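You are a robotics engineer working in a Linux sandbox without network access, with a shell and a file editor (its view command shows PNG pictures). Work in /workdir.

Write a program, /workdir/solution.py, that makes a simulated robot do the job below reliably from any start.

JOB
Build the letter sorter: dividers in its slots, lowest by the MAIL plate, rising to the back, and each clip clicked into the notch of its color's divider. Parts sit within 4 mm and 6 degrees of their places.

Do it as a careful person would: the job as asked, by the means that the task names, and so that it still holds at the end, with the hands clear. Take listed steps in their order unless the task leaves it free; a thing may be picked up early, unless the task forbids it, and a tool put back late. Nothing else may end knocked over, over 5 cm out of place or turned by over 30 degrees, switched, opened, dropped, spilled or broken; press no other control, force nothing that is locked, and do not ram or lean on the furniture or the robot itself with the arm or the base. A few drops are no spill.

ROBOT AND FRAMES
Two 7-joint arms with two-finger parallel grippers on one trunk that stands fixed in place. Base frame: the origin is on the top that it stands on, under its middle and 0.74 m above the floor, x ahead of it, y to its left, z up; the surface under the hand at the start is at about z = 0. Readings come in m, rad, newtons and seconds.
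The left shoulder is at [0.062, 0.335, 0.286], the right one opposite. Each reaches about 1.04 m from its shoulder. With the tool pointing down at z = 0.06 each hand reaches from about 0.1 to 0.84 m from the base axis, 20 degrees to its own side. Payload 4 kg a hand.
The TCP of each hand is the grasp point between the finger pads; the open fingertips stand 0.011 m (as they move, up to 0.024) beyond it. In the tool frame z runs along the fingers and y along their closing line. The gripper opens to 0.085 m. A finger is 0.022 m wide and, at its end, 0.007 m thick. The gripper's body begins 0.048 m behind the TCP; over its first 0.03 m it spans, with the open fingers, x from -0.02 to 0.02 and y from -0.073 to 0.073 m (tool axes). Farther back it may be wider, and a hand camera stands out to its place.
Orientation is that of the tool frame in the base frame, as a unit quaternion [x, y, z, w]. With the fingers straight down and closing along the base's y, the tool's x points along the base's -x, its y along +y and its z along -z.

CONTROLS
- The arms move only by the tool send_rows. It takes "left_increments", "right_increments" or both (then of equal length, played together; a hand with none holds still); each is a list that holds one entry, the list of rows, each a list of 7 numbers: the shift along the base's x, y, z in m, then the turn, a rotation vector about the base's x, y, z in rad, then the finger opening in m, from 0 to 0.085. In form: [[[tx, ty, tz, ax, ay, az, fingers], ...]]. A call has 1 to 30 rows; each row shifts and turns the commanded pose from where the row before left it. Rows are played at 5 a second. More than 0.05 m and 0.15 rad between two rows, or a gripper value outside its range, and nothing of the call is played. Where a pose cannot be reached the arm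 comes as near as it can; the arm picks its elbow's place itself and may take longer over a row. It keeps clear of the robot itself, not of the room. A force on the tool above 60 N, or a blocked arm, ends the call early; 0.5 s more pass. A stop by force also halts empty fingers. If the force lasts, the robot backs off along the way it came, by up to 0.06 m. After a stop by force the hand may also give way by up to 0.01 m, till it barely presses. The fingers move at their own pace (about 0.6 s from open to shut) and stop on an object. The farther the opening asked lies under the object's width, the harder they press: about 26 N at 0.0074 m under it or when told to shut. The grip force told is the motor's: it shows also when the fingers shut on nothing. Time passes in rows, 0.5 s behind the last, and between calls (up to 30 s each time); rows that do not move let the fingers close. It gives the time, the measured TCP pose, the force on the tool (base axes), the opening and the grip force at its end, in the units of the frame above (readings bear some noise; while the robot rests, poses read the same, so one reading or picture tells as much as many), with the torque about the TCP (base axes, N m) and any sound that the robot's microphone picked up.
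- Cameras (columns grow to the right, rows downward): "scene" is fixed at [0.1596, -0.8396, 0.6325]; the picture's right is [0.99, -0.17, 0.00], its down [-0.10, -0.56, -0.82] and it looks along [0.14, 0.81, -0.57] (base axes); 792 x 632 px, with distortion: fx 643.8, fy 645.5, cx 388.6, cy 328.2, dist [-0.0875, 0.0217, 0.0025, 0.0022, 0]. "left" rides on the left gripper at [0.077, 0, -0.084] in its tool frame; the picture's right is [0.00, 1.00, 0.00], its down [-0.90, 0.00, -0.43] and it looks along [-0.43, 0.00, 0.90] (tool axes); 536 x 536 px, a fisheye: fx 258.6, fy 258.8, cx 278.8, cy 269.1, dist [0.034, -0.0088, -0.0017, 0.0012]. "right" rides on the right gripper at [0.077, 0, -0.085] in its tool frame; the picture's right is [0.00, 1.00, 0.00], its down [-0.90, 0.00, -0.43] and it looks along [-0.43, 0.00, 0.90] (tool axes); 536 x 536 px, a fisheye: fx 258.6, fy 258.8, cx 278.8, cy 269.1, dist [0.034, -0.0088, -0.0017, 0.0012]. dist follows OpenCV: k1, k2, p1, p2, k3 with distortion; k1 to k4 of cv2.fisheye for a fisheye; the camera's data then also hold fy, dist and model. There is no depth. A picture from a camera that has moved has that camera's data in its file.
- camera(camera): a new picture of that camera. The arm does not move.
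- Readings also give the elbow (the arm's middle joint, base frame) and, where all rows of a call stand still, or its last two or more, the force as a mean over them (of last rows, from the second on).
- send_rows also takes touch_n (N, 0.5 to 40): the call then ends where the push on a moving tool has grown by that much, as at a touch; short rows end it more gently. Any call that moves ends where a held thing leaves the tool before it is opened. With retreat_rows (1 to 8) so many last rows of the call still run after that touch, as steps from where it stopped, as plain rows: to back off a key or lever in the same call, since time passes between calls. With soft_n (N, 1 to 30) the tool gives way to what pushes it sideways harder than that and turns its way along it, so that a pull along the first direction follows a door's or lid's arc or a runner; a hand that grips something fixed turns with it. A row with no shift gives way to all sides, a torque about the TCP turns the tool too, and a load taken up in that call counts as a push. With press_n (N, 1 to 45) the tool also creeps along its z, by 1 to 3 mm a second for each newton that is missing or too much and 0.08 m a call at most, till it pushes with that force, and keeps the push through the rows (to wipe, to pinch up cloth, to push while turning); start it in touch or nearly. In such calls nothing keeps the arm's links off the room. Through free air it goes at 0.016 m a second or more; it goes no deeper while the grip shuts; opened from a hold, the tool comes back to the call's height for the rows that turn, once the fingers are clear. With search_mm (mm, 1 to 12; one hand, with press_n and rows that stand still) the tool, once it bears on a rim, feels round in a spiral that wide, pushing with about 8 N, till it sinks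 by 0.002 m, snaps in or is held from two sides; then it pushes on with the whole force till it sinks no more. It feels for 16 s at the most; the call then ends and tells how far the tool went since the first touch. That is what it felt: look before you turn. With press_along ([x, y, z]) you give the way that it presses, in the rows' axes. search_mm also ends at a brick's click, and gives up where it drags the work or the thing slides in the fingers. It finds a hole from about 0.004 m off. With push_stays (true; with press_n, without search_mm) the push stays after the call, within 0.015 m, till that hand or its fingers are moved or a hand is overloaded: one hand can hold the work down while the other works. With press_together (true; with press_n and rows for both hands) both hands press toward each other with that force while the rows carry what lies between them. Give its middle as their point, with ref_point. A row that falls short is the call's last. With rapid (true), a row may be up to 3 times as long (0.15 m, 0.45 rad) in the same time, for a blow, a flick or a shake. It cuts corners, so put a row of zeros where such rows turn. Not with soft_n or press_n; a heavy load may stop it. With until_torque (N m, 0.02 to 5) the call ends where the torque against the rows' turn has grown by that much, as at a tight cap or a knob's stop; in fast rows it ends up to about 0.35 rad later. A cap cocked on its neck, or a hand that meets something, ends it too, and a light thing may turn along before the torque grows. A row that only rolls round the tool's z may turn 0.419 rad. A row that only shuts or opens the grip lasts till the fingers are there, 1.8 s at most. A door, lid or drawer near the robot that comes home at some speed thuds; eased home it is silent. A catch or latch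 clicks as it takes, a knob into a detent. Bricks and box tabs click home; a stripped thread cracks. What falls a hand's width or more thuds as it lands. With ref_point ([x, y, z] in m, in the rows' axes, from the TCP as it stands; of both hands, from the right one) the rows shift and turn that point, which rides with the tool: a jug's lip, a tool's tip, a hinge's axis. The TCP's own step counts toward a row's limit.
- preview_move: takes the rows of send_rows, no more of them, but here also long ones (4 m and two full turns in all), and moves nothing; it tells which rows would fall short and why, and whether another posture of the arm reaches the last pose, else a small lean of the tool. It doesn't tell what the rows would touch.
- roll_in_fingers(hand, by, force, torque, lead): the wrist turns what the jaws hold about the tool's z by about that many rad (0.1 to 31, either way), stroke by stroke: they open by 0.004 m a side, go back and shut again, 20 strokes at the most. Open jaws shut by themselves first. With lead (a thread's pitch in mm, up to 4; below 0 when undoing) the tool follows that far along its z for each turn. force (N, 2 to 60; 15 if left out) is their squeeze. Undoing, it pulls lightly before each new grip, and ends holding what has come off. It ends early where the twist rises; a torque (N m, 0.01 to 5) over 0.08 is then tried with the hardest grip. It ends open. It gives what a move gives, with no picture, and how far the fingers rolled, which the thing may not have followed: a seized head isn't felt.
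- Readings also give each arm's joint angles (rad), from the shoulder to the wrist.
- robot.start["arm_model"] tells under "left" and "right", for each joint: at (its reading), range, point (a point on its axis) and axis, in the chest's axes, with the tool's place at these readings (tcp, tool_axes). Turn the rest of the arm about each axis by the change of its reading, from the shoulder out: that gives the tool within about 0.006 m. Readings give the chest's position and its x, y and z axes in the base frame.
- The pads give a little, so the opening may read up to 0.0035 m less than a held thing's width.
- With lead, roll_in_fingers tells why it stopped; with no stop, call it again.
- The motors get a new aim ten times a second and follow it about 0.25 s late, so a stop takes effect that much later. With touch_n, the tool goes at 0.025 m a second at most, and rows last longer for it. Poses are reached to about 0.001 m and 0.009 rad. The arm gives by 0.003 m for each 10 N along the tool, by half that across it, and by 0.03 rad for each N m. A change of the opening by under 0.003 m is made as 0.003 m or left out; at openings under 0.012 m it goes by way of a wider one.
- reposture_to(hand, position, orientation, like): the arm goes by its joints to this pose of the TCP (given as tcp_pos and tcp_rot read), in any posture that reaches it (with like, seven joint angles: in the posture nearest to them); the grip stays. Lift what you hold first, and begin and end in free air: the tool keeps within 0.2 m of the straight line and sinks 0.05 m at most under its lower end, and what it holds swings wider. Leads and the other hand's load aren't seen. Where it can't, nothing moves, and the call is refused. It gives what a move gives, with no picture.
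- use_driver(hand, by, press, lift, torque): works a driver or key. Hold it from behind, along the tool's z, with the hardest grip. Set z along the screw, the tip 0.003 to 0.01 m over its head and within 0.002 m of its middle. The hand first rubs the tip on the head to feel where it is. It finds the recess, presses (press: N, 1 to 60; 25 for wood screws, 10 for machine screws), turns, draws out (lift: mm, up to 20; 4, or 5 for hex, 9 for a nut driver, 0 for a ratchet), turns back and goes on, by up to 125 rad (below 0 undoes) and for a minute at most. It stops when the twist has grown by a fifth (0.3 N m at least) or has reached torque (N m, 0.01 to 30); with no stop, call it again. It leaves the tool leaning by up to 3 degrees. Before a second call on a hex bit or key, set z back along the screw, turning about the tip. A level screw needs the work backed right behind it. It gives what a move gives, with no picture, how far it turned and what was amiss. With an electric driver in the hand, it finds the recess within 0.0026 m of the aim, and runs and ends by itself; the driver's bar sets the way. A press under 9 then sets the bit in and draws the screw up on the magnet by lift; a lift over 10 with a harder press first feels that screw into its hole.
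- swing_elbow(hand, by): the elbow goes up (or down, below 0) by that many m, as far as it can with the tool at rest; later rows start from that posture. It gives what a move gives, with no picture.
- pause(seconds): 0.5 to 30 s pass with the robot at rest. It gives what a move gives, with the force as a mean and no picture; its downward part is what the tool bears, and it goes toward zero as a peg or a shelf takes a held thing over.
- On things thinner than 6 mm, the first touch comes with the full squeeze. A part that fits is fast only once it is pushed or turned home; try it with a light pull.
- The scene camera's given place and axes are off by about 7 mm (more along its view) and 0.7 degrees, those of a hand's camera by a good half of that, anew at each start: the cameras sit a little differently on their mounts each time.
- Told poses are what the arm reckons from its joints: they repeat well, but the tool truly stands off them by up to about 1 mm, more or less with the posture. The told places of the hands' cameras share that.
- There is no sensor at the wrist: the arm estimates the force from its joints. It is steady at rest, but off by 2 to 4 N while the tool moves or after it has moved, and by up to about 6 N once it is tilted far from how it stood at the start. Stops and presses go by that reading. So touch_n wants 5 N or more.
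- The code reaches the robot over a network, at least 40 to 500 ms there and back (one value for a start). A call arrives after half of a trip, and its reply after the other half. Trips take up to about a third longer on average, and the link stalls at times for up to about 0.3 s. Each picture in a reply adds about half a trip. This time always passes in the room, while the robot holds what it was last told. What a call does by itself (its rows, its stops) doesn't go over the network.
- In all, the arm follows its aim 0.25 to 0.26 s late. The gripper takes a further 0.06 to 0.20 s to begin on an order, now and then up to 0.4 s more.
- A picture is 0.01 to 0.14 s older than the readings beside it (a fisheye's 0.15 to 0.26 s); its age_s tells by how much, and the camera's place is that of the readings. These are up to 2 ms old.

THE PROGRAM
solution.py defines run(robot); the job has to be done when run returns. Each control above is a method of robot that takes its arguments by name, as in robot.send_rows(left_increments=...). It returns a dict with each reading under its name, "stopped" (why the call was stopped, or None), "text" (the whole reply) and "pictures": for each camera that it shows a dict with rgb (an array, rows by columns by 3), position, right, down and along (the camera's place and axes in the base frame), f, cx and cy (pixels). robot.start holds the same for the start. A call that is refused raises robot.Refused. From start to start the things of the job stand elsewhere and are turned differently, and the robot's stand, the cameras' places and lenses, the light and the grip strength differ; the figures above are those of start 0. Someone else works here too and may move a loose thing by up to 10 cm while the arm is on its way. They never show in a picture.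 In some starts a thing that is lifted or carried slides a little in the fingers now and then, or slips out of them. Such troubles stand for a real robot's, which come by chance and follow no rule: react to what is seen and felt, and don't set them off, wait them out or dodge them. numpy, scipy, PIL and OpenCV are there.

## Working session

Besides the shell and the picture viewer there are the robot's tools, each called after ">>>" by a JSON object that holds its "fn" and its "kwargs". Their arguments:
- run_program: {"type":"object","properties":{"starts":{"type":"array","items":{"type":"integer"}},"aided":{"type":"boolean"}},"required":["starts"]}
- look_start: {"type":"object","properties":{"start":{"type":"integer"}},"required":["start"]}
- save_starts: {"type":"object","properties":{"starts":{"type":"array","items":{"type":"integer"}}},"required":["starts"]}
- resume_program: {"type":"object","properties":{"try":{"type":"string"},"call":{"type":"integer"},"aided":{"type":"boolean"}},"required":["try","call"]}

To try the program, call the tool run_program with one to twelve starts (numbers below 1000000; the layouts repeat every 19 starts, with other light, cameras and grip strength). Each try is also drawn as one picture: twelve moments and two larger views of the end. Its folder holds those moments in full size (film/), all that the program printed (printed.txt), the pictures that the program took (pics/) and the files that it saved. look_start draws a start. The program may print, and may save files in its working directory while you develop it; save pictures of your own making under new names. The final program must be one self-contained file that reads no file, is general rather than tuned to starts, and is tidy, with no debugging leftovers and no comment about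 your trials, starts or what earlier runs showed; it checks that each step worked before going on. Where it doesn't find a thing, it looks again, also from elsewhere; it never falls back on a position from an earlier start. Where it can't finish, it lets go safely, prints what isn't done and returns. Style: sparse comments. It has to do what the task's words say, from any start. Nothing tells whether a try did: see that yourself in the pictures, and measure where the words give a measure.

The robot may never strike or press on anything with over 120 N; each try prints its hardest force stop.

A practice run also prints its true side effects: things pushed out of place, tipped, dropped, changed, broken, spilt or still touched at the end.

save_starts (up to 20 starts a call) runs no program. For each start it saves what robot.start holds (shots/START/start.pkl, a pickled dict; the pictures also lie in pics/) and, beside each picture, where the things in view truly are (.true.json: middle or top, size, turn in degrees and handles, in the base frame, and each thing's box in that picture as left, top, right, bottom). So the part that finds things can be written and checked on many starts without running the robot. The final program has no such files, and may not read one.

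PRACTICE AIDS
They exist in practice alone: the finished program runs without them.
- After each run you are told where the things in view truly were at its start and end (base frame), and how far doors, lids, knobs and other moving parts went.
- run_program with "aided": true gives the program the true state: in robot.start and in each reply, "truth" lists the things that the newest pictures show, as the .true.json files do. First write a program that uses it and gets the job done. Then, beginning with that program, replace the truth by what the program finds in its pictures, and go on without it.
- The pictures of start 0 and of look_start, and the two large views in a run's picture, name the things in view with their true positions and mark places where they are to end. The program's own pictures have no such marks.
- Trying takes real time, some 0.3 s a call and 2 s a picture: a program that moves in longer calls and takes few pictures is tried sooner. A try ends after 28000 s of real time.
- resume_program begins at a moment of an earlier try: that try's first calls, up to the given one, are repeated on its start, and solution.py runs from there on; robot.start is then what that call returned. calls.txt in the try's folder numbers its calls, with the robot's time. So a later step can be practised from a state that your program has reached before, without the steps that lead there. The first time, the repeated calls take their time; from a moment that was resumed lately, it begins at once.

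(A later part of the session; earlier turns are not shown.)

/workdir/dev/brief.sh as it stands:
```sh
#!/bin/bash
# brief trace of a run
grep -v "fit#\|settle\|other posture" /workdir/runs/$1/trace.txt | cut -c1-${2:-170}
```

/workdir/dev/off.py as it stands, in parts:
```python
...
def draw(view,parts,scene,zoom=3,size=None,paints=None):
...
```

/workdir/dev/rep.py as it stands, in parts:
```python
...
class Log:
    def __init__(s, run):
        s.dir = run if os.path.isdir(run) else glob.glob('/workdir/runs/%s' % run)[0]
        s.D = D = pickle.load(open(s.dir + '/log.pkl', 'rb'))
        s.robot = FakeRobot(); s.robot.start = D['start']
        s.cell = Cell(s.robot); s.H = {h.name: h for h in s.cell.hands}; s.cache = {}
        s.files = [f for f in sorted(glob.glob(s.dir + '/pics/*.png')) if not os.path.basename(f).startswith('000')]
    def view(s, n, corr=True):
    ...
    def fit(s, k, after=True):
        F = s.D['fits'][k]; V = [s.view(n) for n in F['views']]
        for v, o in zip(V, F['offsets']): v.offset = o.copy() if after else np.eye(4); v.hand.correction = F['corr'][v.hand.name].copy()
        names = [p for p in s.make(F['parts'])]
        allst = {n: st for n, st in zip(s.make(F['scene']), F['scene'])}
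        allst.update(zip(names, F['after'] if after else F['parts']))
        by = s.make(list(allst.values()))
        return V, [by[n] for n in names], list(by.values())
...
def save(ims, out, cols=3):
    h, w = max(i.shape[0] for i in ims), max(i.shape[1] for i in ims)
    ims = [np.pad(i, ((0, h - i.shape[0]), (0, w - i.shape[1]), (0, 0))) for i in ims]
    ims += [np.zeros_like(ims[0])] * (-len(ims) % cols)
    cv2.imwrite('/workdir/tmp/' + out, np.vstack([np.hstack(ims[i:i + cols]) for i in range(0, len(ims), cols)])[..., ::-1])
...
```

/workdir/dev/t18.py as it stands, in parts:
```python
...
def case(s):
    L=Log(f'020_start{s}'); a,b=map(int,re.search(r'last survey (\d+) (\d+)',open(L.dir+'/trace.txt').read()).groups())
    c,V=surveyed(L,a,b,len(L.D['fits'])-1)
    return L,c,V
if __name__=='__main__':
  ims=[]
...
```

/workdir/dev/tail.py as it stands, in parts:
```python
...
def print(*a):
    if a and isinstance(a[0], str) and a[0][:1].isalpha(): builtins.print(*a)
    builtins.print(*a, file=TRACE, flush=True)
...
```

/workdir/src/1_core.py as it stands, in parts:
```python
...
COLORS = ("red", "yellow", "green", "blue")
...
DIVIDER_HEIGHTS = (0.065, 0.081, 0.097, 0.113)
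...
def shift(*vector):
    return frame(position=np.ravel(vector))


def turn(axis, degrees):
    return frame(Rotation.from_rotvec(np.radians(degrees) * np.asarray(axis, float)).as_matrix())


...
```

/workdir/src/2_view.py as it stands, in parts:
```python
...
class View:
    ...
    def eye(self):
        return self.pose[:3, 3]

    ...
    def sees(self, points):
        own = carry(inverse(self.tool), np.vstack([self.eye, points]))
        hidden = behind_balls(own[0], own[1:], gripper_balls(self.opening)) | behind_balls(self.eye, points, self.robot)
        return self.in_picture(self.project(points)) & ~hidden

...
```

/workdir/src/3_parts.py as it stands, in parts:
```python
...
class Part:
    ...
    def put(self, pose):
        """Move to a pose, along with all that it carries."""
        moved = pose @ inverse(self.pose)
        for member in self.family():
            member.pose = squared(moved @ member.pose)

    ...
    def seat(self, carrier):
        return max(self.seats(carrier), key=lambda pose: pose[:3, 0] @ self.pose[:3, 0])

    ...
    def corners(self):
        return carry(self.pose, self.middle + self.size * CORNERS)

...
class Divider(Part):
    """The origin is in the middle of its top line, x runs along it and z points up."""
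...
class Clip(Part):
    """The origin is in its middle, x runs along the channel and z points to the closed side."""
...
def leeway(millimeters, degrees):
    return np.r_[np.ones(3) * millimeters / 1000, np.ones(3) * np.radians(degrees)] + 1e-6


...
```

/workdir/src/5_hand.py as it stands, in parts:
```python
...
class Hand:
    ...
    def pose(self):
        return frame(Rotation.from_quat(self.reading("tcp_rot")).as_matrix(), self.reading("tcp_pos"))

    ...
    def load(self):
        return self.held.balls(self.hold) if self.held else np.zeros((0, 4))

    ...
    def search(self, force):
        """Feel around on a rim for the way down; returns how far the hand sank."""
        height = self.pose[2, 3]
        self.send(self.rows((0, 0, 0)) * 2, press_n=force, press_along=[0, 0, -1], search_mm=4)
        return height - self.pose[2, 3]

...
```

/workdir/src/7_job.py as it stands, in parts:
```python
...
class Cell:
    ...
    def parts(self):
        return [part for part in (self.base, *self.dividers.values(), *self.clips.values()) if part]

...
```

View /workdir/runs/022_start29/film.png

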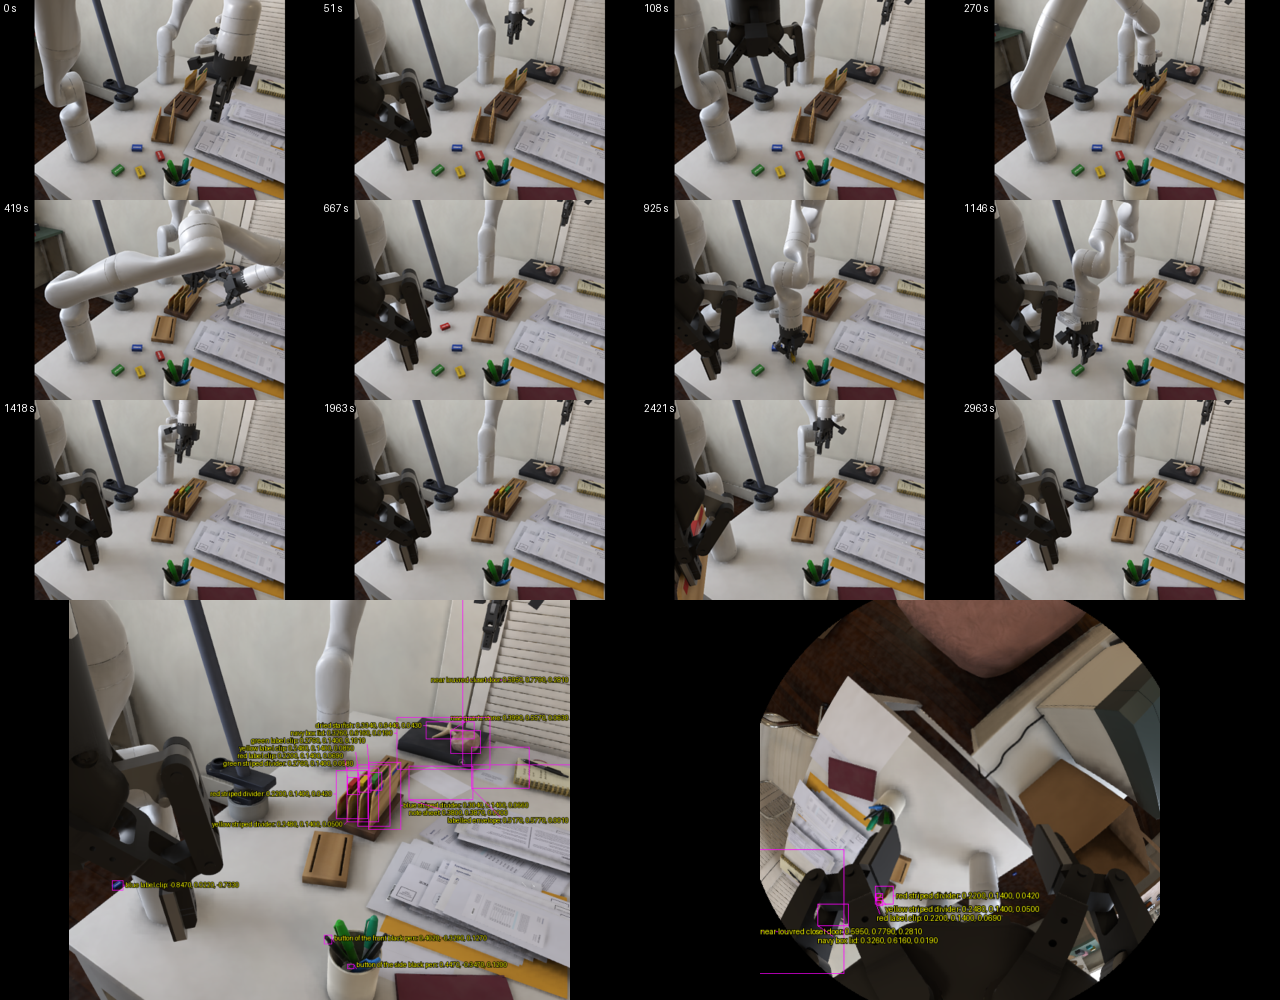

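```bash
cd /workdir; dev/brief.sh 022_start29 200 | sed -n '150,260p' | grep -v "divider 0\.\|back_off"; echo ======; dev/brief.sh 022_start27 170 | grep -v "divider 0\.\|back_off\|press\|plans\|no look\|grip\|held\|feel" | head -90
```

```text
  1426 surveyed cpu 23 views..110 corr [[1.0, 5.1, 3.5, -0.6, 0.2, 0.3], [-0.2, -1.4, 7.2, -0.2, 0.3, -0.1]]
        base  [261.5 139.7   0. ] yaw -90.1 up [0. 0. 1.] ['red divider', 'yellow divider', 'green divider', 'blue divider']
        red clip  [219.8 139.8  67.9] yaw 90.1 up [-0.02  0.    1.  ] []
        yellow clip  [247.5 139.8  85.1] yaw 89.8 up [0. 0. 1.] []
        green clip  [275.4 139.7 104.3] yaw -90.0 up [-0.01 -0.15 -0.99] []
  1426 mount_clip green clip green divider
       plans 1 cpu 0.1 [(1.08, 'right', [0.0, 21.0, -12.0], 60, [0.39, 0.27, 0.01])]
       plans 1 cpu 0.1 [(1.08, 'right', [0.0, 21.0, -12.0], 60, [0.39, 0.27, 0.01])]
       no travel right [-0.63  0.3   0.07  1.07 -0.02  1.77 -0.09] [ 2.44  1.22  1.36  1.78 -0.17  0.72 -1.4 ]
Looking again: no hand can reach the green clip.
  1521 surveyed cpu 18 views..119 corr [[1.0, 5.1, 3.5, -0.6, 0.2, 0.3], [-0.2, -1.4, 7.2, -0.2, 0.3, -0.1]]
        base  [261.4 139.4   0.5] yaw -90.1 up [-0. -0.  1.] ['red divider', 'yellow divider', 'green divider', 'blue divider']
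        red clip  [219.5 138.7  68.7] yaw 90.1 up [-0.02  0.01  1.  ] []
        yellow clip  [247.6 139.   86. ] yaw 89.8 up [-0.  0.  1.] []
        green clip  [275.9 139.4 102.7] yaw 89.7 up [ 0.02 -0.01  1.  ] []
  1521 mount_clip green clip green divider
  1521 push_home green clip
       plans 4 cpu 0.1 [(1.6, 'left', [0.0, 0.0, 37.0], 1, [0.28, 0.14, 0.1])]
       feel 8.2 of 14.0  
       press False  [-1.9, 5.9, 36.5]
Looking again: the blue clip is not to be seen.
  1641 surveyed cpu 18 views..129 corr [[1.0, 5.1, 3.5, -0.6, 0.2, 0.3], [-0.2, -1.4, 7.2, -0.2, 0.3, -0.1]]
        base  [261.3 139.4   0.5] yaw -90.1 up [-0.  0.  1.] ['red divider', 'yellow divider', 'green divider', 'blue divider']
        red clip  [219.5 139.8  69.1] yaw -90.0 up [0.01 0.   1.  ] []
        yellow clip  [247.4 139.4  86. ] yaw 90.0 up [-0.  0.  1.] []
        green clip  [276.2 139.7 103.7] yaw 90.1 up [ 0.01 -0.    1.  ] []
Looking again: the blue clip is not to be seen.
  1742 surveyed cpu 24 views..138 corr [[1.0, 5.1, 3.5, -0.6, 0.2, 0.3], [-0.2, -1.4, 7.2, -0.2, 0.3, -0.1]]
        base  [261.3 139.5   0.4] yaw -90.1 up [-0. -0.  1.] ['red divider', 'yellow divider', 'green divider', 'blue divider']
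        red clip  [219.7 140.1  68.4] yaw 89.9 up [0.01 0.   1.  ] []
        yellow clip  [247.4 138.9  85.3] yaw 89.8 up [0.02 0.01 1.  ] []
        green clip  [275.5 138.6 104.3] yaw -89.7 up [-0.01 -0.13 -0.99] []
  1742 mount_clip green clip green divider
       plans 1 cpu 0.1 [(1.47, 'right', [0.0, 21.0, -12.0], 59, [0.17, -0.2, 0.01])]
       plans 1 cpu 0.1 [(1.68, 'right', [0.0, 21.0, -12.0], 59, [0.39, 0.25, 0.01])]
       no travel right [-0.63  0.3   0.07  1.07 -0.02  1.77 -0.1 ] [ 2.44  1.2   1.35  1.79 -0.17  0.71 -1.38]
Looking again: no hand can reach the green clip.
  1832 surveyed cpu 18 views..147 corr [[1.0, 5.1, 3.5, -0.6, 0.2, 0.3], [-0.2, -1.4, 7.2, -0.2, 0.3, -0.1]]
        base  [261.3 138.9   0.7] yaw -90.0 up [-0.  0.  1.] ['red divider', 'yellow divider', 'green divider', 'blue divider']
        red clip  [219.4 140.3  68.7] yaw -89.9 up [0. 0. 1.] []
        yellow clip  [247.1 139.3  85.9] yaw -89.4 up [-0.01 -0.    1.  ] []
        green clip  [275.7 139.2 101.9] yaw 89.8 up [-0.  0.  1.] []
  1832 mount_clip green clip green divider
  1832 push_home green clip
       plans 4 cpu 0.1 [(3.06, 'right', [0.0, 0.0, 37.0], 0, [0.28, 0.14, 0.1])]
       feel 7.6 of 14.0  
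       press False  [0.2, -11.5, 36.0]
Looking again: the blue clip is not to be seen.
  1963 surveyed cpu 17 views..157 corr [[1.0, 5.1, 3.5, -0.6, 0.2, 0.3], [-0.2, -1.4, 7.2, -0.2, 0.3, -0.1]]
        base  [261.5 139.8   0. ] yaw -90.2 up [-0.  0.  1.] ['red divider', 'yellow divider', 'green divider', 'blue divider']
        red clip  [219.9 140.3  67.7] yaw 89.9 up [-0.01 -0.    1.  ] []
        yellow clip  [247.5 139.6  85.6] yaw 89.7 up [ 0.01 -0.    1.  ] []
        green clip  [274.2 139.5 103.1] yaw 90.0 up [-0.01 -0.01  1.  ] []
Looking again: the blue clip is not to be seen.
  2049 surveyed cpu 18 views..166 corr [[1.0, 5.1, 3.5, -0.6, 0.2, 0.3], [-0.2, -1.4, 7.2, -0.2, 0.3, -0.1]]
        base  [261.4 139.5   0.2] yaw -90.0 up [-0. -0.  1.] ['red divider', 'yellow divider', 'green divider', 'blue divider']
        red clip  [219.6 138.9  68.2] yaw 90.1 up [-0.02  0.    1.  ] []
        yellow clip  [247.6 139.5  86.9] yaw -90.0 up [-0. -0.  1.] []
        green clip  [275.6 139.7 100.4] yaw 89.6 up [0. 0. 1.] []
Looking again: the blue clip is not to be seen.
  2131 surveyed cpu 18 views..175 corr [[1.0, 5.1, 3.5, -0.6, 0.2, 0.3], [-0.2, -1.4, 7.2, -0.2, 0.3, -0.1]]
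        base  [261.5 139.4   0.4] yaw -90.0 up [-0.  0.  1.] ['red divider', 'yellow divider', 'green divider', 'blue divider']
        red clip  [219.5 139.8  68.7] yaw -90.0 up [0.01 0.   1.  ] []
        yellow clip  [247.3 139.7  85.6] yaw 89.9 up [ 0.01 -0.    1.  ] []
        green clip  [275.3 139.5 102.1] yaw 90.0 up [-0. -0.  1.] []
Looking again: the blue clip is not to be seen.
  2232 surveyed cpu 21 views..184 corr [[1.0, 5.1, 3.5, -0.6, 0.2, 0.3], [-0.2, -1.4, 7.2, -0.2, 0.3, -0.1]]
        base  [261.3 139.7   0.3] yaw -90.1 up [-0. -0.  1.] ['red divider', 'yellow divider', 'green divider', 'blue divider']
======
   142 calibrated views..16 [[3.25, -3.87, 1.74, -0.42, -0.42, 0.33], [6.63, -3.07, -1.62, -0.37, 0.1, -0.4]] [-1. -0. -0.]
Looking again: not all dividers are to be seen.
Looking again: not all dividers are to be seen.
   322 surveyed cpu 29 views..34 corr [[3.3, -3.9, 1.7, -0.4, -0.4, 0.3], [6.6, -3.1, -1.6, -0.4, 0.1, -0.4]]
        base  [211.9  39.7   0.6] yaw -90.0 up [-0. -0.  1.] []
        red clip  [ 274.4 -352.6    7.4] yaw 18.2 up [ 0. -1. -0.] []
        yellow clip  [ 207.9 -486.7    7.2] yaw 174.8 up [-0.  1. -0.] []
        green clip  [ 259.  -430.9    8. ] yaw 62.2 up [0. 1. 0.] []
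        blue clip  [ 174.1 -294.2    8. ] yaw 87.7 up [ 0. -1.  0.] []
   322 seat_divider red divider
   373 insert left red divider
       in slot True
   404 seat_divider yellow divider
   439 insert right yellow divider
       in slot True
   480 seat_divider green divider
   504 insert right green divider
       in slot True
   534 seat_divider blue divider
   567 insert left blue divider
       in slot True
   665 surveyed cpu 17 views..71 corr [[1.0, -3.9, 1.7, -0.4, 0.1, 0.5], [4.8, -3.1, -1.7, -0.4, 0.5, -0.2]]
        base  [212.   39.1   1. ] yaw -90.0 up [-0.  0.  1.] ['red divider', 'yellow divider', 'green divider', 'blue divider']
        red clip  [ 274.5 -353.2    7.3] yaw 18.4 up [-0. -1. -0.] []
        yellow clip  [ 206.4 -488.     7. ] yaw 175.9 up [ 0.  1. -0.] []
        green clip  [ 258.5 -431.5    7.7] yaw 62.3 up [-0.  1. -0.] []
        blue clip  [ 174.2 -294.7    7.6] yaw 87.7 up [ 0. -1.  0.] []
   665 mount_clip red clip red divider
Looking again: the red clip is not where it was.
   782 surveyed cpu 12 views..82 corr [[1.0, -3.9, 1.7, -0.4, 0.1, 0.5], [4.8, -3.1, -1.7, -0.4, 0.5, -0.2]]
        base  [212.3  39.6   1.1] yaw -90.2 up [-0.  0.  1.] ['red divider', 'yellow divider', 'green divider', 'blue divider']
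        red clip  [ 325.  -298.6    8.1] yaw 159.2 up [0. 1. 0.] []
        yellow clip  [ 206.7 -488.7    6.9] yaw 173.9 up [ 0.  1. -0.] []
        green clip  [ 258.3 -431.1    7.6] yaw 63.7 up [-0.  1. -0.] []
        blue clip  [ 174.1 -294.8    8. ] yaw 87.9 up [-0. -1.  0.] []
   782 mount_clip red clip red divider
   821 set_down left
   874 click_on left red clip red divider
   901 mount_clip yellow clip yellow divider
   930 set_down left
       why: it found no way there; nothing moved
       refused left [ 1.    0.96  0.09  0.93 -0.74  1.4  -1.27]
       why: it found no way there; nothing moved
       refused left [ 1.04  0.79  0.12  0.86 -0.84  1.39 -0.76]
   981 click_on left yellow clip yellow divider
  1002 mount_clip green clip green divider
  1033 set_down right
  1082 set_down left
       why: it found no way there; nothing moved
       refused left [ 1.01  0.94  0.13  0.55 -0.84  1.7  -0.78]
       why: it found no way there; nothing moved
       refused left [ 0.87  0.98  0.13  0.55 -0.83  1.75 -0.64]
  1131 click_on left green clip green divider
  1151 mount_clip blue clip blue divider
  1177 set_down left
  1237 set_down right
  1290 click_on left blue clip blue divider
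  1385 surveyed cpu 28 views..119 corr [[1.0, -3.9, 1.7, -0.4, 0.1, 0.5], [4.7, -3.1, -1.7, -0.4, 0.5, -0.2]]
        base  [212.4  38.8   1.4] yaw -90.1 up [-0.  0.  1.] ['yellow divider', 'green divider', 'blue divider']
        yellow clip  [197.7  40.1  85.3] yaw 89.7 up [ 0.   -0.01  1.  ] []
        green clip  [225.8  39.5 101.6] yaw 89.9 up [ 0.   -0.01  1.  ] []
        blue clip  [253.8  39.2 117.7] yaw 90.1 up [-0.   -0.01  1.  ] []
        red clip  [169.3  40.4  66.9] yaw -88.3 up [ 0.05  0.12 -0.99] []
Looking again: the red divider is not to be seen.
  1473 surveyed cpu 29 views..128 corr [[1.0, -3.9, 1.7, -0.4, 0.1, 0.5], [4.7, -3.1, -1.7, -0.4, 0.5, -0.2]]
        base  [212.3  39.1   1.2] yaw -90.2 up [-0.  0.  1.] ['yellow divider', 'green divider', 'blue divider']
        yellow clip  [198.6  40.   85. ] yaw 89.8 up [-0.01 -0.    1.  ] []
        green clip  [225.8  39.5 101.4] yaw 90.1 up [-0.  0.  1.] []
        blue clip  [253.9  39.4 116.3] yaw 90.1 up [-0.01 -0.01  1.  ] []
        red clip  [169.3  40.7  72.8] yaw -72.8 up [ 0.55  0.37 -0.75] []
Looking again: the red divider is not to be seen.
  1581 surveyed cpu 25 views..137 corr [[1.0, -3.9, 1.7, -0.4, 0.1, 0.5], [4.7, -3.1, -1.7, -0.4, 0.5, -0.2]]
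        base  [212.1  39.1   1.7] yaw -90.0 up [-0.  0.  1.] ['yellow divider', 'green divider', 'blue divider']
        yellow clip  [198.1  40.4  85.1] yaw -89.9 up [ 0. -0.  1.] []
        green clip  [225.6  39.3 102.3] yaw -89.8 up [-0.  0.  1.] []
        blue clip  [254.2  39.4 117.3] yaw 90.4 up [-0.  0.  1.] []
        red clip  [170.3  40.   68.2] yaw -88.6 up [ 0.06  0.04 -1.  ] []
Looking again: the red divider is not to be seen.
  1664 surveyed cpu 29 views..146 corr [[1.0, -3.9, 1.7, -0.4, 0.1, 0.5], [4.7, -3.1, -1.7, -0.4, 0.5, -0.2]]
        base  [212.2  38.4   1.9] yaw -90.0 up [-0.  0.  1.] ['yellow divider', 'green divider', 'blue divider']
        yellow clip  [198.3  39.2  88.9] yaw 90.2 up [ 0.01 -0.    1.  ] []
        green clip  [226.   39.2 103.1] yaw 89.8 up [-0.02  0.    1.  ] []
        blue clip  [253.5  39.4 118.6] yaw 90.0 up [ 0.01 -0.    1.  ] []
        red clip  [170.3  41.7  73.5] yaw 103.5 up [-0.5   0.36  0.79] []
Looking again: the red divider is not to be seen.
  1763 surveyed cpu 28 views..155 corr [[1.0, -3.9, 1.7, -0.4, 0.1, 0.5], [4.7, -3.1, -1.7, -0.4, 0.5, -0.2]]
        base  [212.5  39.6   1.4] yaw -90.3 up [-0.  0.  1.] ['yellow divider', 'green divider', 'blue divider']
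        yellow clip  [198.3  40.3  87.6] yaw 89.7 up [-0.  0.  1.] []
        green clip  [226.4  39.2 102.8] yaw 89.8 up [ 0. -0.  1.] []
        blue clip  [254.2  39.5 117.2] yaw 90.0 up [-0.01 -0.    1.  ] []
```

```bash
cd /workdir; dev/brief.sh 022_start28 170 | grep -v "divider 0\.\|back_off\|press\|plans\|no look\|grip\|held\|feel" | head -130
```

```text
   141 calibrated views..16 [[2.69, -3.56, -3.4, -0.26, -0.58, -0.19], [2.87, 4.42, -2.06, 0.49, 0.02, -0.07]] [-1.  0. -0.]
   141 surveyed cpu 34 views..16 corr [[2.7, -3.6, -3.4, -0.3, -0.6, -0.2], [2.9, 4.4, -2.1, 0.5, 0.0, -0.1]]
        base  [261.7  90.4   0.7] yaw -90.1 up [-0.  0.  1.] []
        red clip  [ 350.8 -297.3    7.6] yaw 33.6 up [-0.  1. -0.] []
        yellow clip  [ 286.7 -260.6   13.1] yaw 72.6 up [0. 0. 1.] []
        green clip  [ 251.3 -324.7    8. ] yaw 168.4 up [ 0. -1. -0.] []
        blue clip  [ 225.5 -268.5   12.9] yaw 80.6 up [-0.  0.  1.] []
   141 seat_divider red divider
   198 insert right red divider
       in slot True
   232 seat_divider yellow divider
   264 insert right yellow divider
       in slot True
   299 seat_divider green divider
   330 insert right green divider
       in slot True
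   365 seat_divider blue divider
   385 insert right blue divider
       search 12.4 off [0.4, -0.2, -0.3]  
       in slot True
   511 surveyed cpu 16 views..53 corr [[-0.3, -3.6, -3.4, -0.3, 0.1, -0.1], [2.9, 4.4, -2.1, 0.5, 0.0, -0.1]]
        base  [262.1  90.8   0.2] yaw -90.5 up [ 0. -0.  1.] ['red divider', 'yellow divider', 'green divider', 'blue divider']
        red clip  [ 351.1 -298.7    7.5] yaw 33.1 up [-0.  1. -0.] []
        yellow clip  [ 286.4 -262.1   12.3] yaw 73.0 up [0. 0. 1.] []
        green clip  [ 251.2 -326.4    7.2] yaw 169.3 up [ 0. -1. -0.] []
        blue clip  [ 225.9 -270.    12.5] yaw 81.0 up [0. 0. 1.] []
   511 mount_clip red clip red divider
   561 set_down left
   622 set_down right
   684 click_on left red clip red divider
   706 mount_clip yellow clip yellow divider
   733 click_on left yellow clip yellow divider
   755 mount_clip green clip green divider
   791 set_down right
   846 click_on left green clip green divider
   868 mount_clip blue clip blue divider
   891 click_on left blue clip blue divider
  1006 surveyed cpu 14 views..84 corr [[-0.3, -3.6, -3.4, -0.3, 0.1, -0.1], [2.3, 4.4, -2.1, 0.5, 0.1, -0.1]]
        base  [262.3  90.    0.7] yaw -90.8 up [ 0. -0.  1.] ['red divider', 'yellow divider', 'green divider', 'blue divider']
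        red clip  [220.5  90.5  68.2] yaw 89.3 up [-0.  0.  1.] []
        yellow clip  [248.4  89.9  85.3] yaw 88.9 up [-0.    0.01  1.  ] []
        blue clip  [304.5  89.4 117.1] yaw 89.3 up [-0.02  0.    1.  ] []
        green clip  [276.2  89.9 104.5] yaw 88.9 up [ 0.01  0.11 -0.99] []
  1006 mount_clip green clip green divider
  1006 free_clip green clip
Looking again: the green clip is not to be seen.
  1088 set_down left
  1185 surveyed cpu 34 views..99 corr [[-0.3, -3.6, -3.4, -0.3, 0.1, -0.1], [2.3, 4.4, -2.1, 0.5, 0.1, -0.1]]
        base  [262.3  90.4   0.8] yaw -90.7 up [-0. -0.  1.] ['red divider', 'yellow divider', 'blue divider']
        red clip  [219.8  90.9  67.5] yaw 89.4 up [-0.01  0.01  1.  ] []
        blue clip  [304.6  89.8 117.4] yaw 89.6 up [0.   0.01 1.  ] []
        yellow clip  [247.8  90.1  84.6] yaw 87.9 up [-0.02 -0.07 -1.  ] []
        green clip  [275.2  91.2 102.5] yaw 93.4 up [-0.82 -0.07 -0.56] []
  1185 seat_divider green divider
  1243 insert left green divider
       in slot True
  1368 surveyed cpu 15 views..115 corr [[-0.3, -3.6, -3.4, -0.3, 0.1, -0.1], [2.8, 4.4, -2.1, 0.5, 0.1, -0.2]]
        base  [262.4  90.5   0.7] yaw -90.7 up [ 0. -0.  1.] ['red divider', 'yellow divider', 'green divider', 'blue divider']
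        red clip  [220.9  90.3  68.6] yaw 89.3 up [-0.01 -0.    1.  ] []
        yellow clip  [248.7  89.7  85.1] yaw 89.0 up [-0.02 -0.    1.  ] []
        blue clip  [304.2  90.3 117.2] yaw 89.2 up [-0. -0.  1.] []
        green clip  [276.1  90.3 104.6] yaw 89.0 up [ 0.01  0.13 -0.99] []
  1368 mount_clip yellow clip yellow divider
  1368 push_home yellow clip
  1411 mount_clip green clip green divider
  1411 free_clip green clip
Looking again: the green clip is not to be seen.
  1484 set_down right
  1584 surveyed cpu 27 views..131 corr [[-0.3, -3.6, -3.4, -0.3, 0.1, -0.1], [2.8, 4.4, -2.1, 0.5, 0.1, -0.2]]
        base  [262.2  90.4   0.3] yaw -90.6 up [-0. -0.  1.] ['red divider', 'yellow divider', 'blue divider']
        red clip  [220.6  90.2  68. ] yaw 89.5 up [-0.01  0.    1.  ] []
        yellow clip  [248.9  89.8  85.1] yaw 89.3 up [-0.01  0.01  1.  ] []
        blue clip  [304.3  89.6 116.9] yaw 89.4 up [0. 0. 1.] []
        green clip  [276.7  90.5 102.9] yaw 89.3 up [ 0.01  0.07 -1.  ] []
  1584 seat_divider green divider
  1638 insert right green divider
       in slot True
  1752 surveyed cpu 8 views..147 corr [[-0.4, -3.6, -3.4, -0.3, 0.1, -0.1], [2.8, 4.4, -2.1, 0.5, 0.1, -0.2]]
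        base  [262.5  89.9   0.1] yaw -90.6 up [-0. -0.  1.] ['red divider', 'yellow divider', 'green divider', 'blue divider']
        red clip  [220.3  90.3  71.4] yaw 89.3 up [0.   0.01 1.  ] []
        yellow clip  [248.7  89.7  84.6] yaw 89.4 up [-0.  0.  1.] []
        green clip  [276.7  90.  102.2] yaw 88.8 up [ 0.02 -0.01  1.  ] []
        blue clip  [304.8  89.4 116.5] yaw 89.5 up [0. 0. 1.] []
  1752 mount_clip green clip green divider
  1752 push_home green clip
  1883 surveyed cpu 15 views..157 corr [[-0.4, -3.6, -3.4, -0.3, 0.1, -0.1], [2.8, 4.4, -2.1, 0.5, 0.1, -0.2]]
        base  [262.4  89.8   0. ] yaw -90.7 up [ 0. -0.  1.] ['red divider', 'yellow divider', 'green divider', 'blue divider']
        red clip  [220.4  90.4  69. ] yaw 89.3 up [-0. -0.  1.] []
        yellow clip  [248.7  90.1  84.5] yaw 89.1 up [0. 0. 1.] []
        blue clip  [305.1  89.3 116.9] yaw 89.5 up [-0.01 -0.01  1.  ] []
        green clip  [276.4  89.7 103.9] yaw 89.3 up [-0.    0.14 -0.99] []
  1883 mount_clip green clip green divider
  1883 free_clip green clip
Looking again: the green clip is not to be seen.
  1969 set_down left
  2067 surveyed cpu 27 views..172 corr [[-0.4, -3.6, -3.4, -0.3, 0.1, -0.1], [2.8, 4.4, -2.1, 0.5, 0.1, -0.2]]
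        base  [262.5  89.9   0.6] yaw -90.7 up [-0. -0.  1.] ['red divider', 'yellow divider', 'blue divider']
        red clip  [220.9  90.4  67.7] yaw 89.6 up [-0.01  0.    1.  ] []
        yellow clip  [248.9  89.8  85.1] yaw 89.1 up [-0.  0.  1.] []
        blue clip  [304.9  89.4 116.6] yaw 89.2 up [-0.01 -0.    1.  ] []
        green clip  [275.8  90.8 104.3] yaw -88.3 up [ 0.59  0.08 -0.8 ] []
  2067 seat_divider green divider
  2121 insert left green divider
       in slot True
  2253 surveyed cpu 9 views..188 corr [[-0.4, -3.6, -3.4, -0.3, 0.1, -0.1], [2.8, 4.4, -2.1, 0.5, 0.0, -0.2]]
        base  [262.5  90.2   0.9] yaw -90.7 up [ 0. -0.  1.] ['red divider', 'yellow divider', 'green divider', 'blue divider']
        red clip  [220.9  90.2  68.1] yaw 89.2 up [-0.01  0.    1.  ] []
        yellow clip  [248.6  89.7  84.9] yaw 89.3 up [-0.02  0.    1.  ] []
        green clip  [276.   90.7 104. ] yaw 89.4 up [ 0.01 -0.01  1.  ] []
        blue clip  [304.5  89.9 117.4] yaw 89.3 up [-0.02  0.    1.  ] []
  2253 mount_clip green clip green divider
  2253 push_home green clip
  2372 surveyed cpu 14 views..198 corr [[-0.4, -3.6, -3.4, -0.3, 0.1, -0.1], [2.8, 4.4, -2.1, 0.5, 0.0, -0.2]]
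        base  [262.6  90.    0.3] yaw -90.6 up [-0. -0.  1.] ['red divider', 'yellow divider', 'green divider', 'blue divider']
        red clip  [221.   90.1  67.8] yaw 89.6 up [-0.02 -0.    1.  ] []
        yellow clip  [248.8  89.5  84.7] yaw 89.4 up [-0.01  0.    1.  ] []
        blue clip  [304.7  89.4 117.2] yaw 89.2 up [-0.    0.01  1.  ] []
        green clip  [277.1  89.8 103.3] yaw 89.0 up [ 0.02  0.07 -1.  ] []
  2372 mount_clip green clip green divider
  2372 free_clip green clip
Looking again: the green clip is not to be seen.
  2456 set_down left
  2554 surveyed cpu 28 views..213 corr [[-0.4, -3.6, -3.4, -0.3, 0.1, -0.1], [2.8, 4.4, -2.1, 0.5, 0.0, -0.2]]
        base  [262.6  89.9   0. ] yaw -90.6 up [-0. -0.  1.] ['red divider', 'yellow divider', 'blue divider']
        red clip  [220.9  90.2  67.7] yaw 89.4 up [-0.    0.01  1.  ] []
        yellow clip  [248.5  89.6  84.6] yaw 89.3 up [-0.01  0.    1.  ] []
        blue clip  [304.2  89.8 118.4] yaw 89.7 up [-0.01 -0.    1.  ] []
        green clip  [276.7  90.2 103.5] yaw -92.2 up [ 0.15 -0.07 -0.99] []
  2554 seat_divider green divider
  2611 insert left green divider
```

```bash
cd /workdir/dev; cat > t21.py <<'E'
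exec(open('rep.py').read())
import re,time
def built(run,last,n=9,truth=None):
    L=Log(run); c=L.cell
    V=[L.view(k) for k in range(last-n+1,last+1)]
    for h in c.hands: h.correction=[v for v in L.D['views'][:last+1] if v['hand']==h.name][-1]['corr'].copy()
    tr=open(L.dir+'/trace.txt').read()
    m=re.search(r'views\.\.%d corr.*\n\s+base\s+\[([^\]]*)\] yaw (\S+)'%last,tr); p=np.array(m.group(1).split(),float)/1000
    base=c.base; base.put(shift(p)@turn(Z,float(m.group(2)))); c.front=-base.pose[:3,1]
    c.heights=dict(zip(COLORS,DIVIDER_HEIGHTS))
    for col,h in c.heights.items():
        d=Divider(col,h,np.eye(4)); d.put(d.seat(base)); base.carried.append(d); c.dividers[col]=d
        k=Clip(col,np.eye(4)); k.put(k.seat(d)); d.carried=[k]; c.clips[col]=k
    return L,c,V
if __name__=='__main__':
  for run,last,out in (('022_start27',119,'a.png'),('022_start28',84,'b.png')):
    L,c,V=built(run,last)
    S=c.parts(); ims=[]
    for v in V:
        if not v.sees(c.base.corners()).any(): continue
        ims.append(np.ascontiguousarray(draw(v,S[1:],S,3,520))); cv2.putText(ims[-1],str(np.round(v.eye,2)),(5,20),0,0.6,(255,0,0),2)
    save(ims,out,3)
    for p in S[1:]:
        print(p.name,[ '%.2f'%fit([v],[p],S,{p:leeway(0,0)},2)[0] for v in V],'%.2f'%fit(V,[p],S,{p:leeway(0,0)},2)[0])
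E
time python t21.py
```

```text
red divider ['0.00', '0.00', '0.00', '0.00', '0.00', '0.00', '0.04', '0.00', '0.00'] 0.01
yellow divider ['0.00', '0.00', '0.00', '0.00', '0.01', '0.00', '0.03', '0.00', '0.00'] 0.01
green divider ['0.00', '0.00', '0.00', '0.00', '0.01', '0.00', '0.00', '0.04', '0.00'] 0.01
blue divider ['0.00', '0.00', '0.01', '0.00', '0.04', '0.00', '0.00', '0.02', '0.04'] 0.02
red clip ['0.00', '0.00', '0.00', '0.00', '0.00', '0.00', '0.00', '0.00', '0.00'] 0.00
yellow clip ['0.00', '0.00', '0.00', '0.00', '0.00', '0.00', '0.00', '0.00', '0.00'] 0.00
green clip ['0.00', '0.00', '0.00', '0.00', '0.00', '0.00', '0.00', '0.00', '0.00'] 0.00
blue clip ['0.00', '0.00', '0.00', '0.00', '0.00', '0.00', '0.00', '0.00', '0.00'] 0.00
red divider ['0.00', '0.00', '0.00', '0.00', '0.00', '0.00', '0.00', '0.01', '0.02'] 0.00
yellow divider ['0.00', '0.00', '0.00', '0.00', '0.00', '0.00', '0.00', '0.00', '0.01'] 0.00
green divider ['0.00', '0.00', '0.00', '0.00', '0.00', '0.00', '0.00', '0.00', '0.03'] 0.01
blue divider ['0.00', '0.00', '0.00', '0.05', '0.00', '0.00', '0.00', '0.05', '0.08'] 0.03
red clip ['0.00', '0.00', '0.00', '0.00', '0.00', '0.00', '0.00', '0.00', '0.00'] 0.00
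yellow clip ['0.00', '0.00', '0.00', '0.00', '0.00', '0.00', '0.00', '0.00', '0.00'] 0.00
green clip ['0.00', '0.00', '0.00', '0.00', '0.00', '0.00', '0.00', '0.00', '0.01'] 0.00
blue clip ['0.00', '0.00', '0.00', '0.00', '0.00', '0.00', '0.00', '0.00', '0.11'] 0.02
real	0m13.421s
user	0m13.365s
sys	0m0.156s
```

```bash
cd /workdir/dev; ls ../runs/022_start27/pics | grep png | sed -n '1,6p;200,215p'; ls ../runs/022_start27/pics/*.png | wc -l; python - <<'E'
import pickle
D=pickle.load(open('/workdir/runs/022_start27/log.pkl','rb')); print(len(D['views']), D['views'][0]['pic'].keys())
E
du -sh /workdir/runs; df -h /workdir | tail -1
```

```text
000_left.png
000_right.png
000_scene.png
006_right.png
010_right.png
014_right.png
956_left.png
959_left.png
963_right.png
966_right.png
969_right.png
972_right.png
975_right.png
979_left.png
983_left.png
986_left.png
989_left.png
993_right.png
996_right.png
999_right.png
213
210 dict_keys(['position', 'right', 'down', 'along', 'f', 'cx', 'cy', 'fy', 'dist', 'model', 'age_s'])
2.1G	/workdir/runs
/dev/vda        252G  3.6G   78G   5% /
```

```bash
cd /workdir/dev; sed -i "s|s.files = \[f for f in sorted(glob.glob(s.dir + '/pics/\*.png')) if|s.files = [f for f in sorted(glob.glob(s.dir + '/pics/*.png'), key=lambda f: int(os.path.basename(f).split('_')[0])) if|" rep.py; time python t21.py
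```

```text
red divider ['0.20', '0.14', '0.19', '0.10', '0.73', '0.19', '0.24', '0.23', '0.50'] 0.32
yellow divider ['0.00', '0.51', '0.50', '0.46', '0.83', '0.50', '0.50', '0.17', '0.80'] 0.64
green divider ['0.00', '0.60', '0.32', '0.12', '0.72', '0.50', '0.75', '0.06', '0.76'] 0.53
blue divider ['0.00', '0.64', '0.33', '0.77', '0.76', '0.66', '0.69', '0.83', '0.46'] 0.72
red clip ['0.00', '0.00', '0.60', '0.78', '0.87', '0.56', '0.40', '0.36', '0.55'] 0.68
yellow clip ['0.00', '0.00', '0.61', '0.68', '0.84', '0.64', '0.70', '0.55', '0.70'] 0.80
green clip ['0.00', '0.00', '0.60', '0.59', '0.64', '0.49', '0.28', '0.65', '0.82'] 0.74
blue clip ['0.00', '0.00', '0.56', '0.85', '0.65', '0.65', '0.21', '0.81', '0.60'] 0.72
red divider ['0.28', '0.00', '0.29', '0.30', '0.63', '0.56', '0.67', '0.49', '0.83'] 0.56
yellow divider ['0.60', '0.00', '0.57', '0.58', '0.62', '0.58', '0.67', '0.68', '0.89'] 0.75
green divider ['0.29', '0.00', '0.54', '0.51', '0.80', '0.68', '0.67', '0.76', '0.93'] 0.78
blue divider ['0.56', '0.00', '0.46', '0.74', '0.77', '0.70', '0.65', '0.90', '0.92'] 0.81
red clip ['0.68', '0.00', '0.61', '0.72', '0.59', '0.76', '0.86', '0.74', '0.90'] 0.87
yellow clip ['0.54', '0.00', '0.80', '0.60', '0.80', '0.68', '0.85', '0.80', '0.82'] 0.88
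green clip ['0.00', '0.00', '0.59', '0.37', '0.47', '0.51', '0.74', '0.74', '0.66'] 0.65
blue clip ['0.00', '0.00', '0.64', '0.77', '0.58', '0.79', '0.63', '0.89', '0.83'] 0.81
real	0m13.793s
user	0m13.884s
sys	0m0.120s
```

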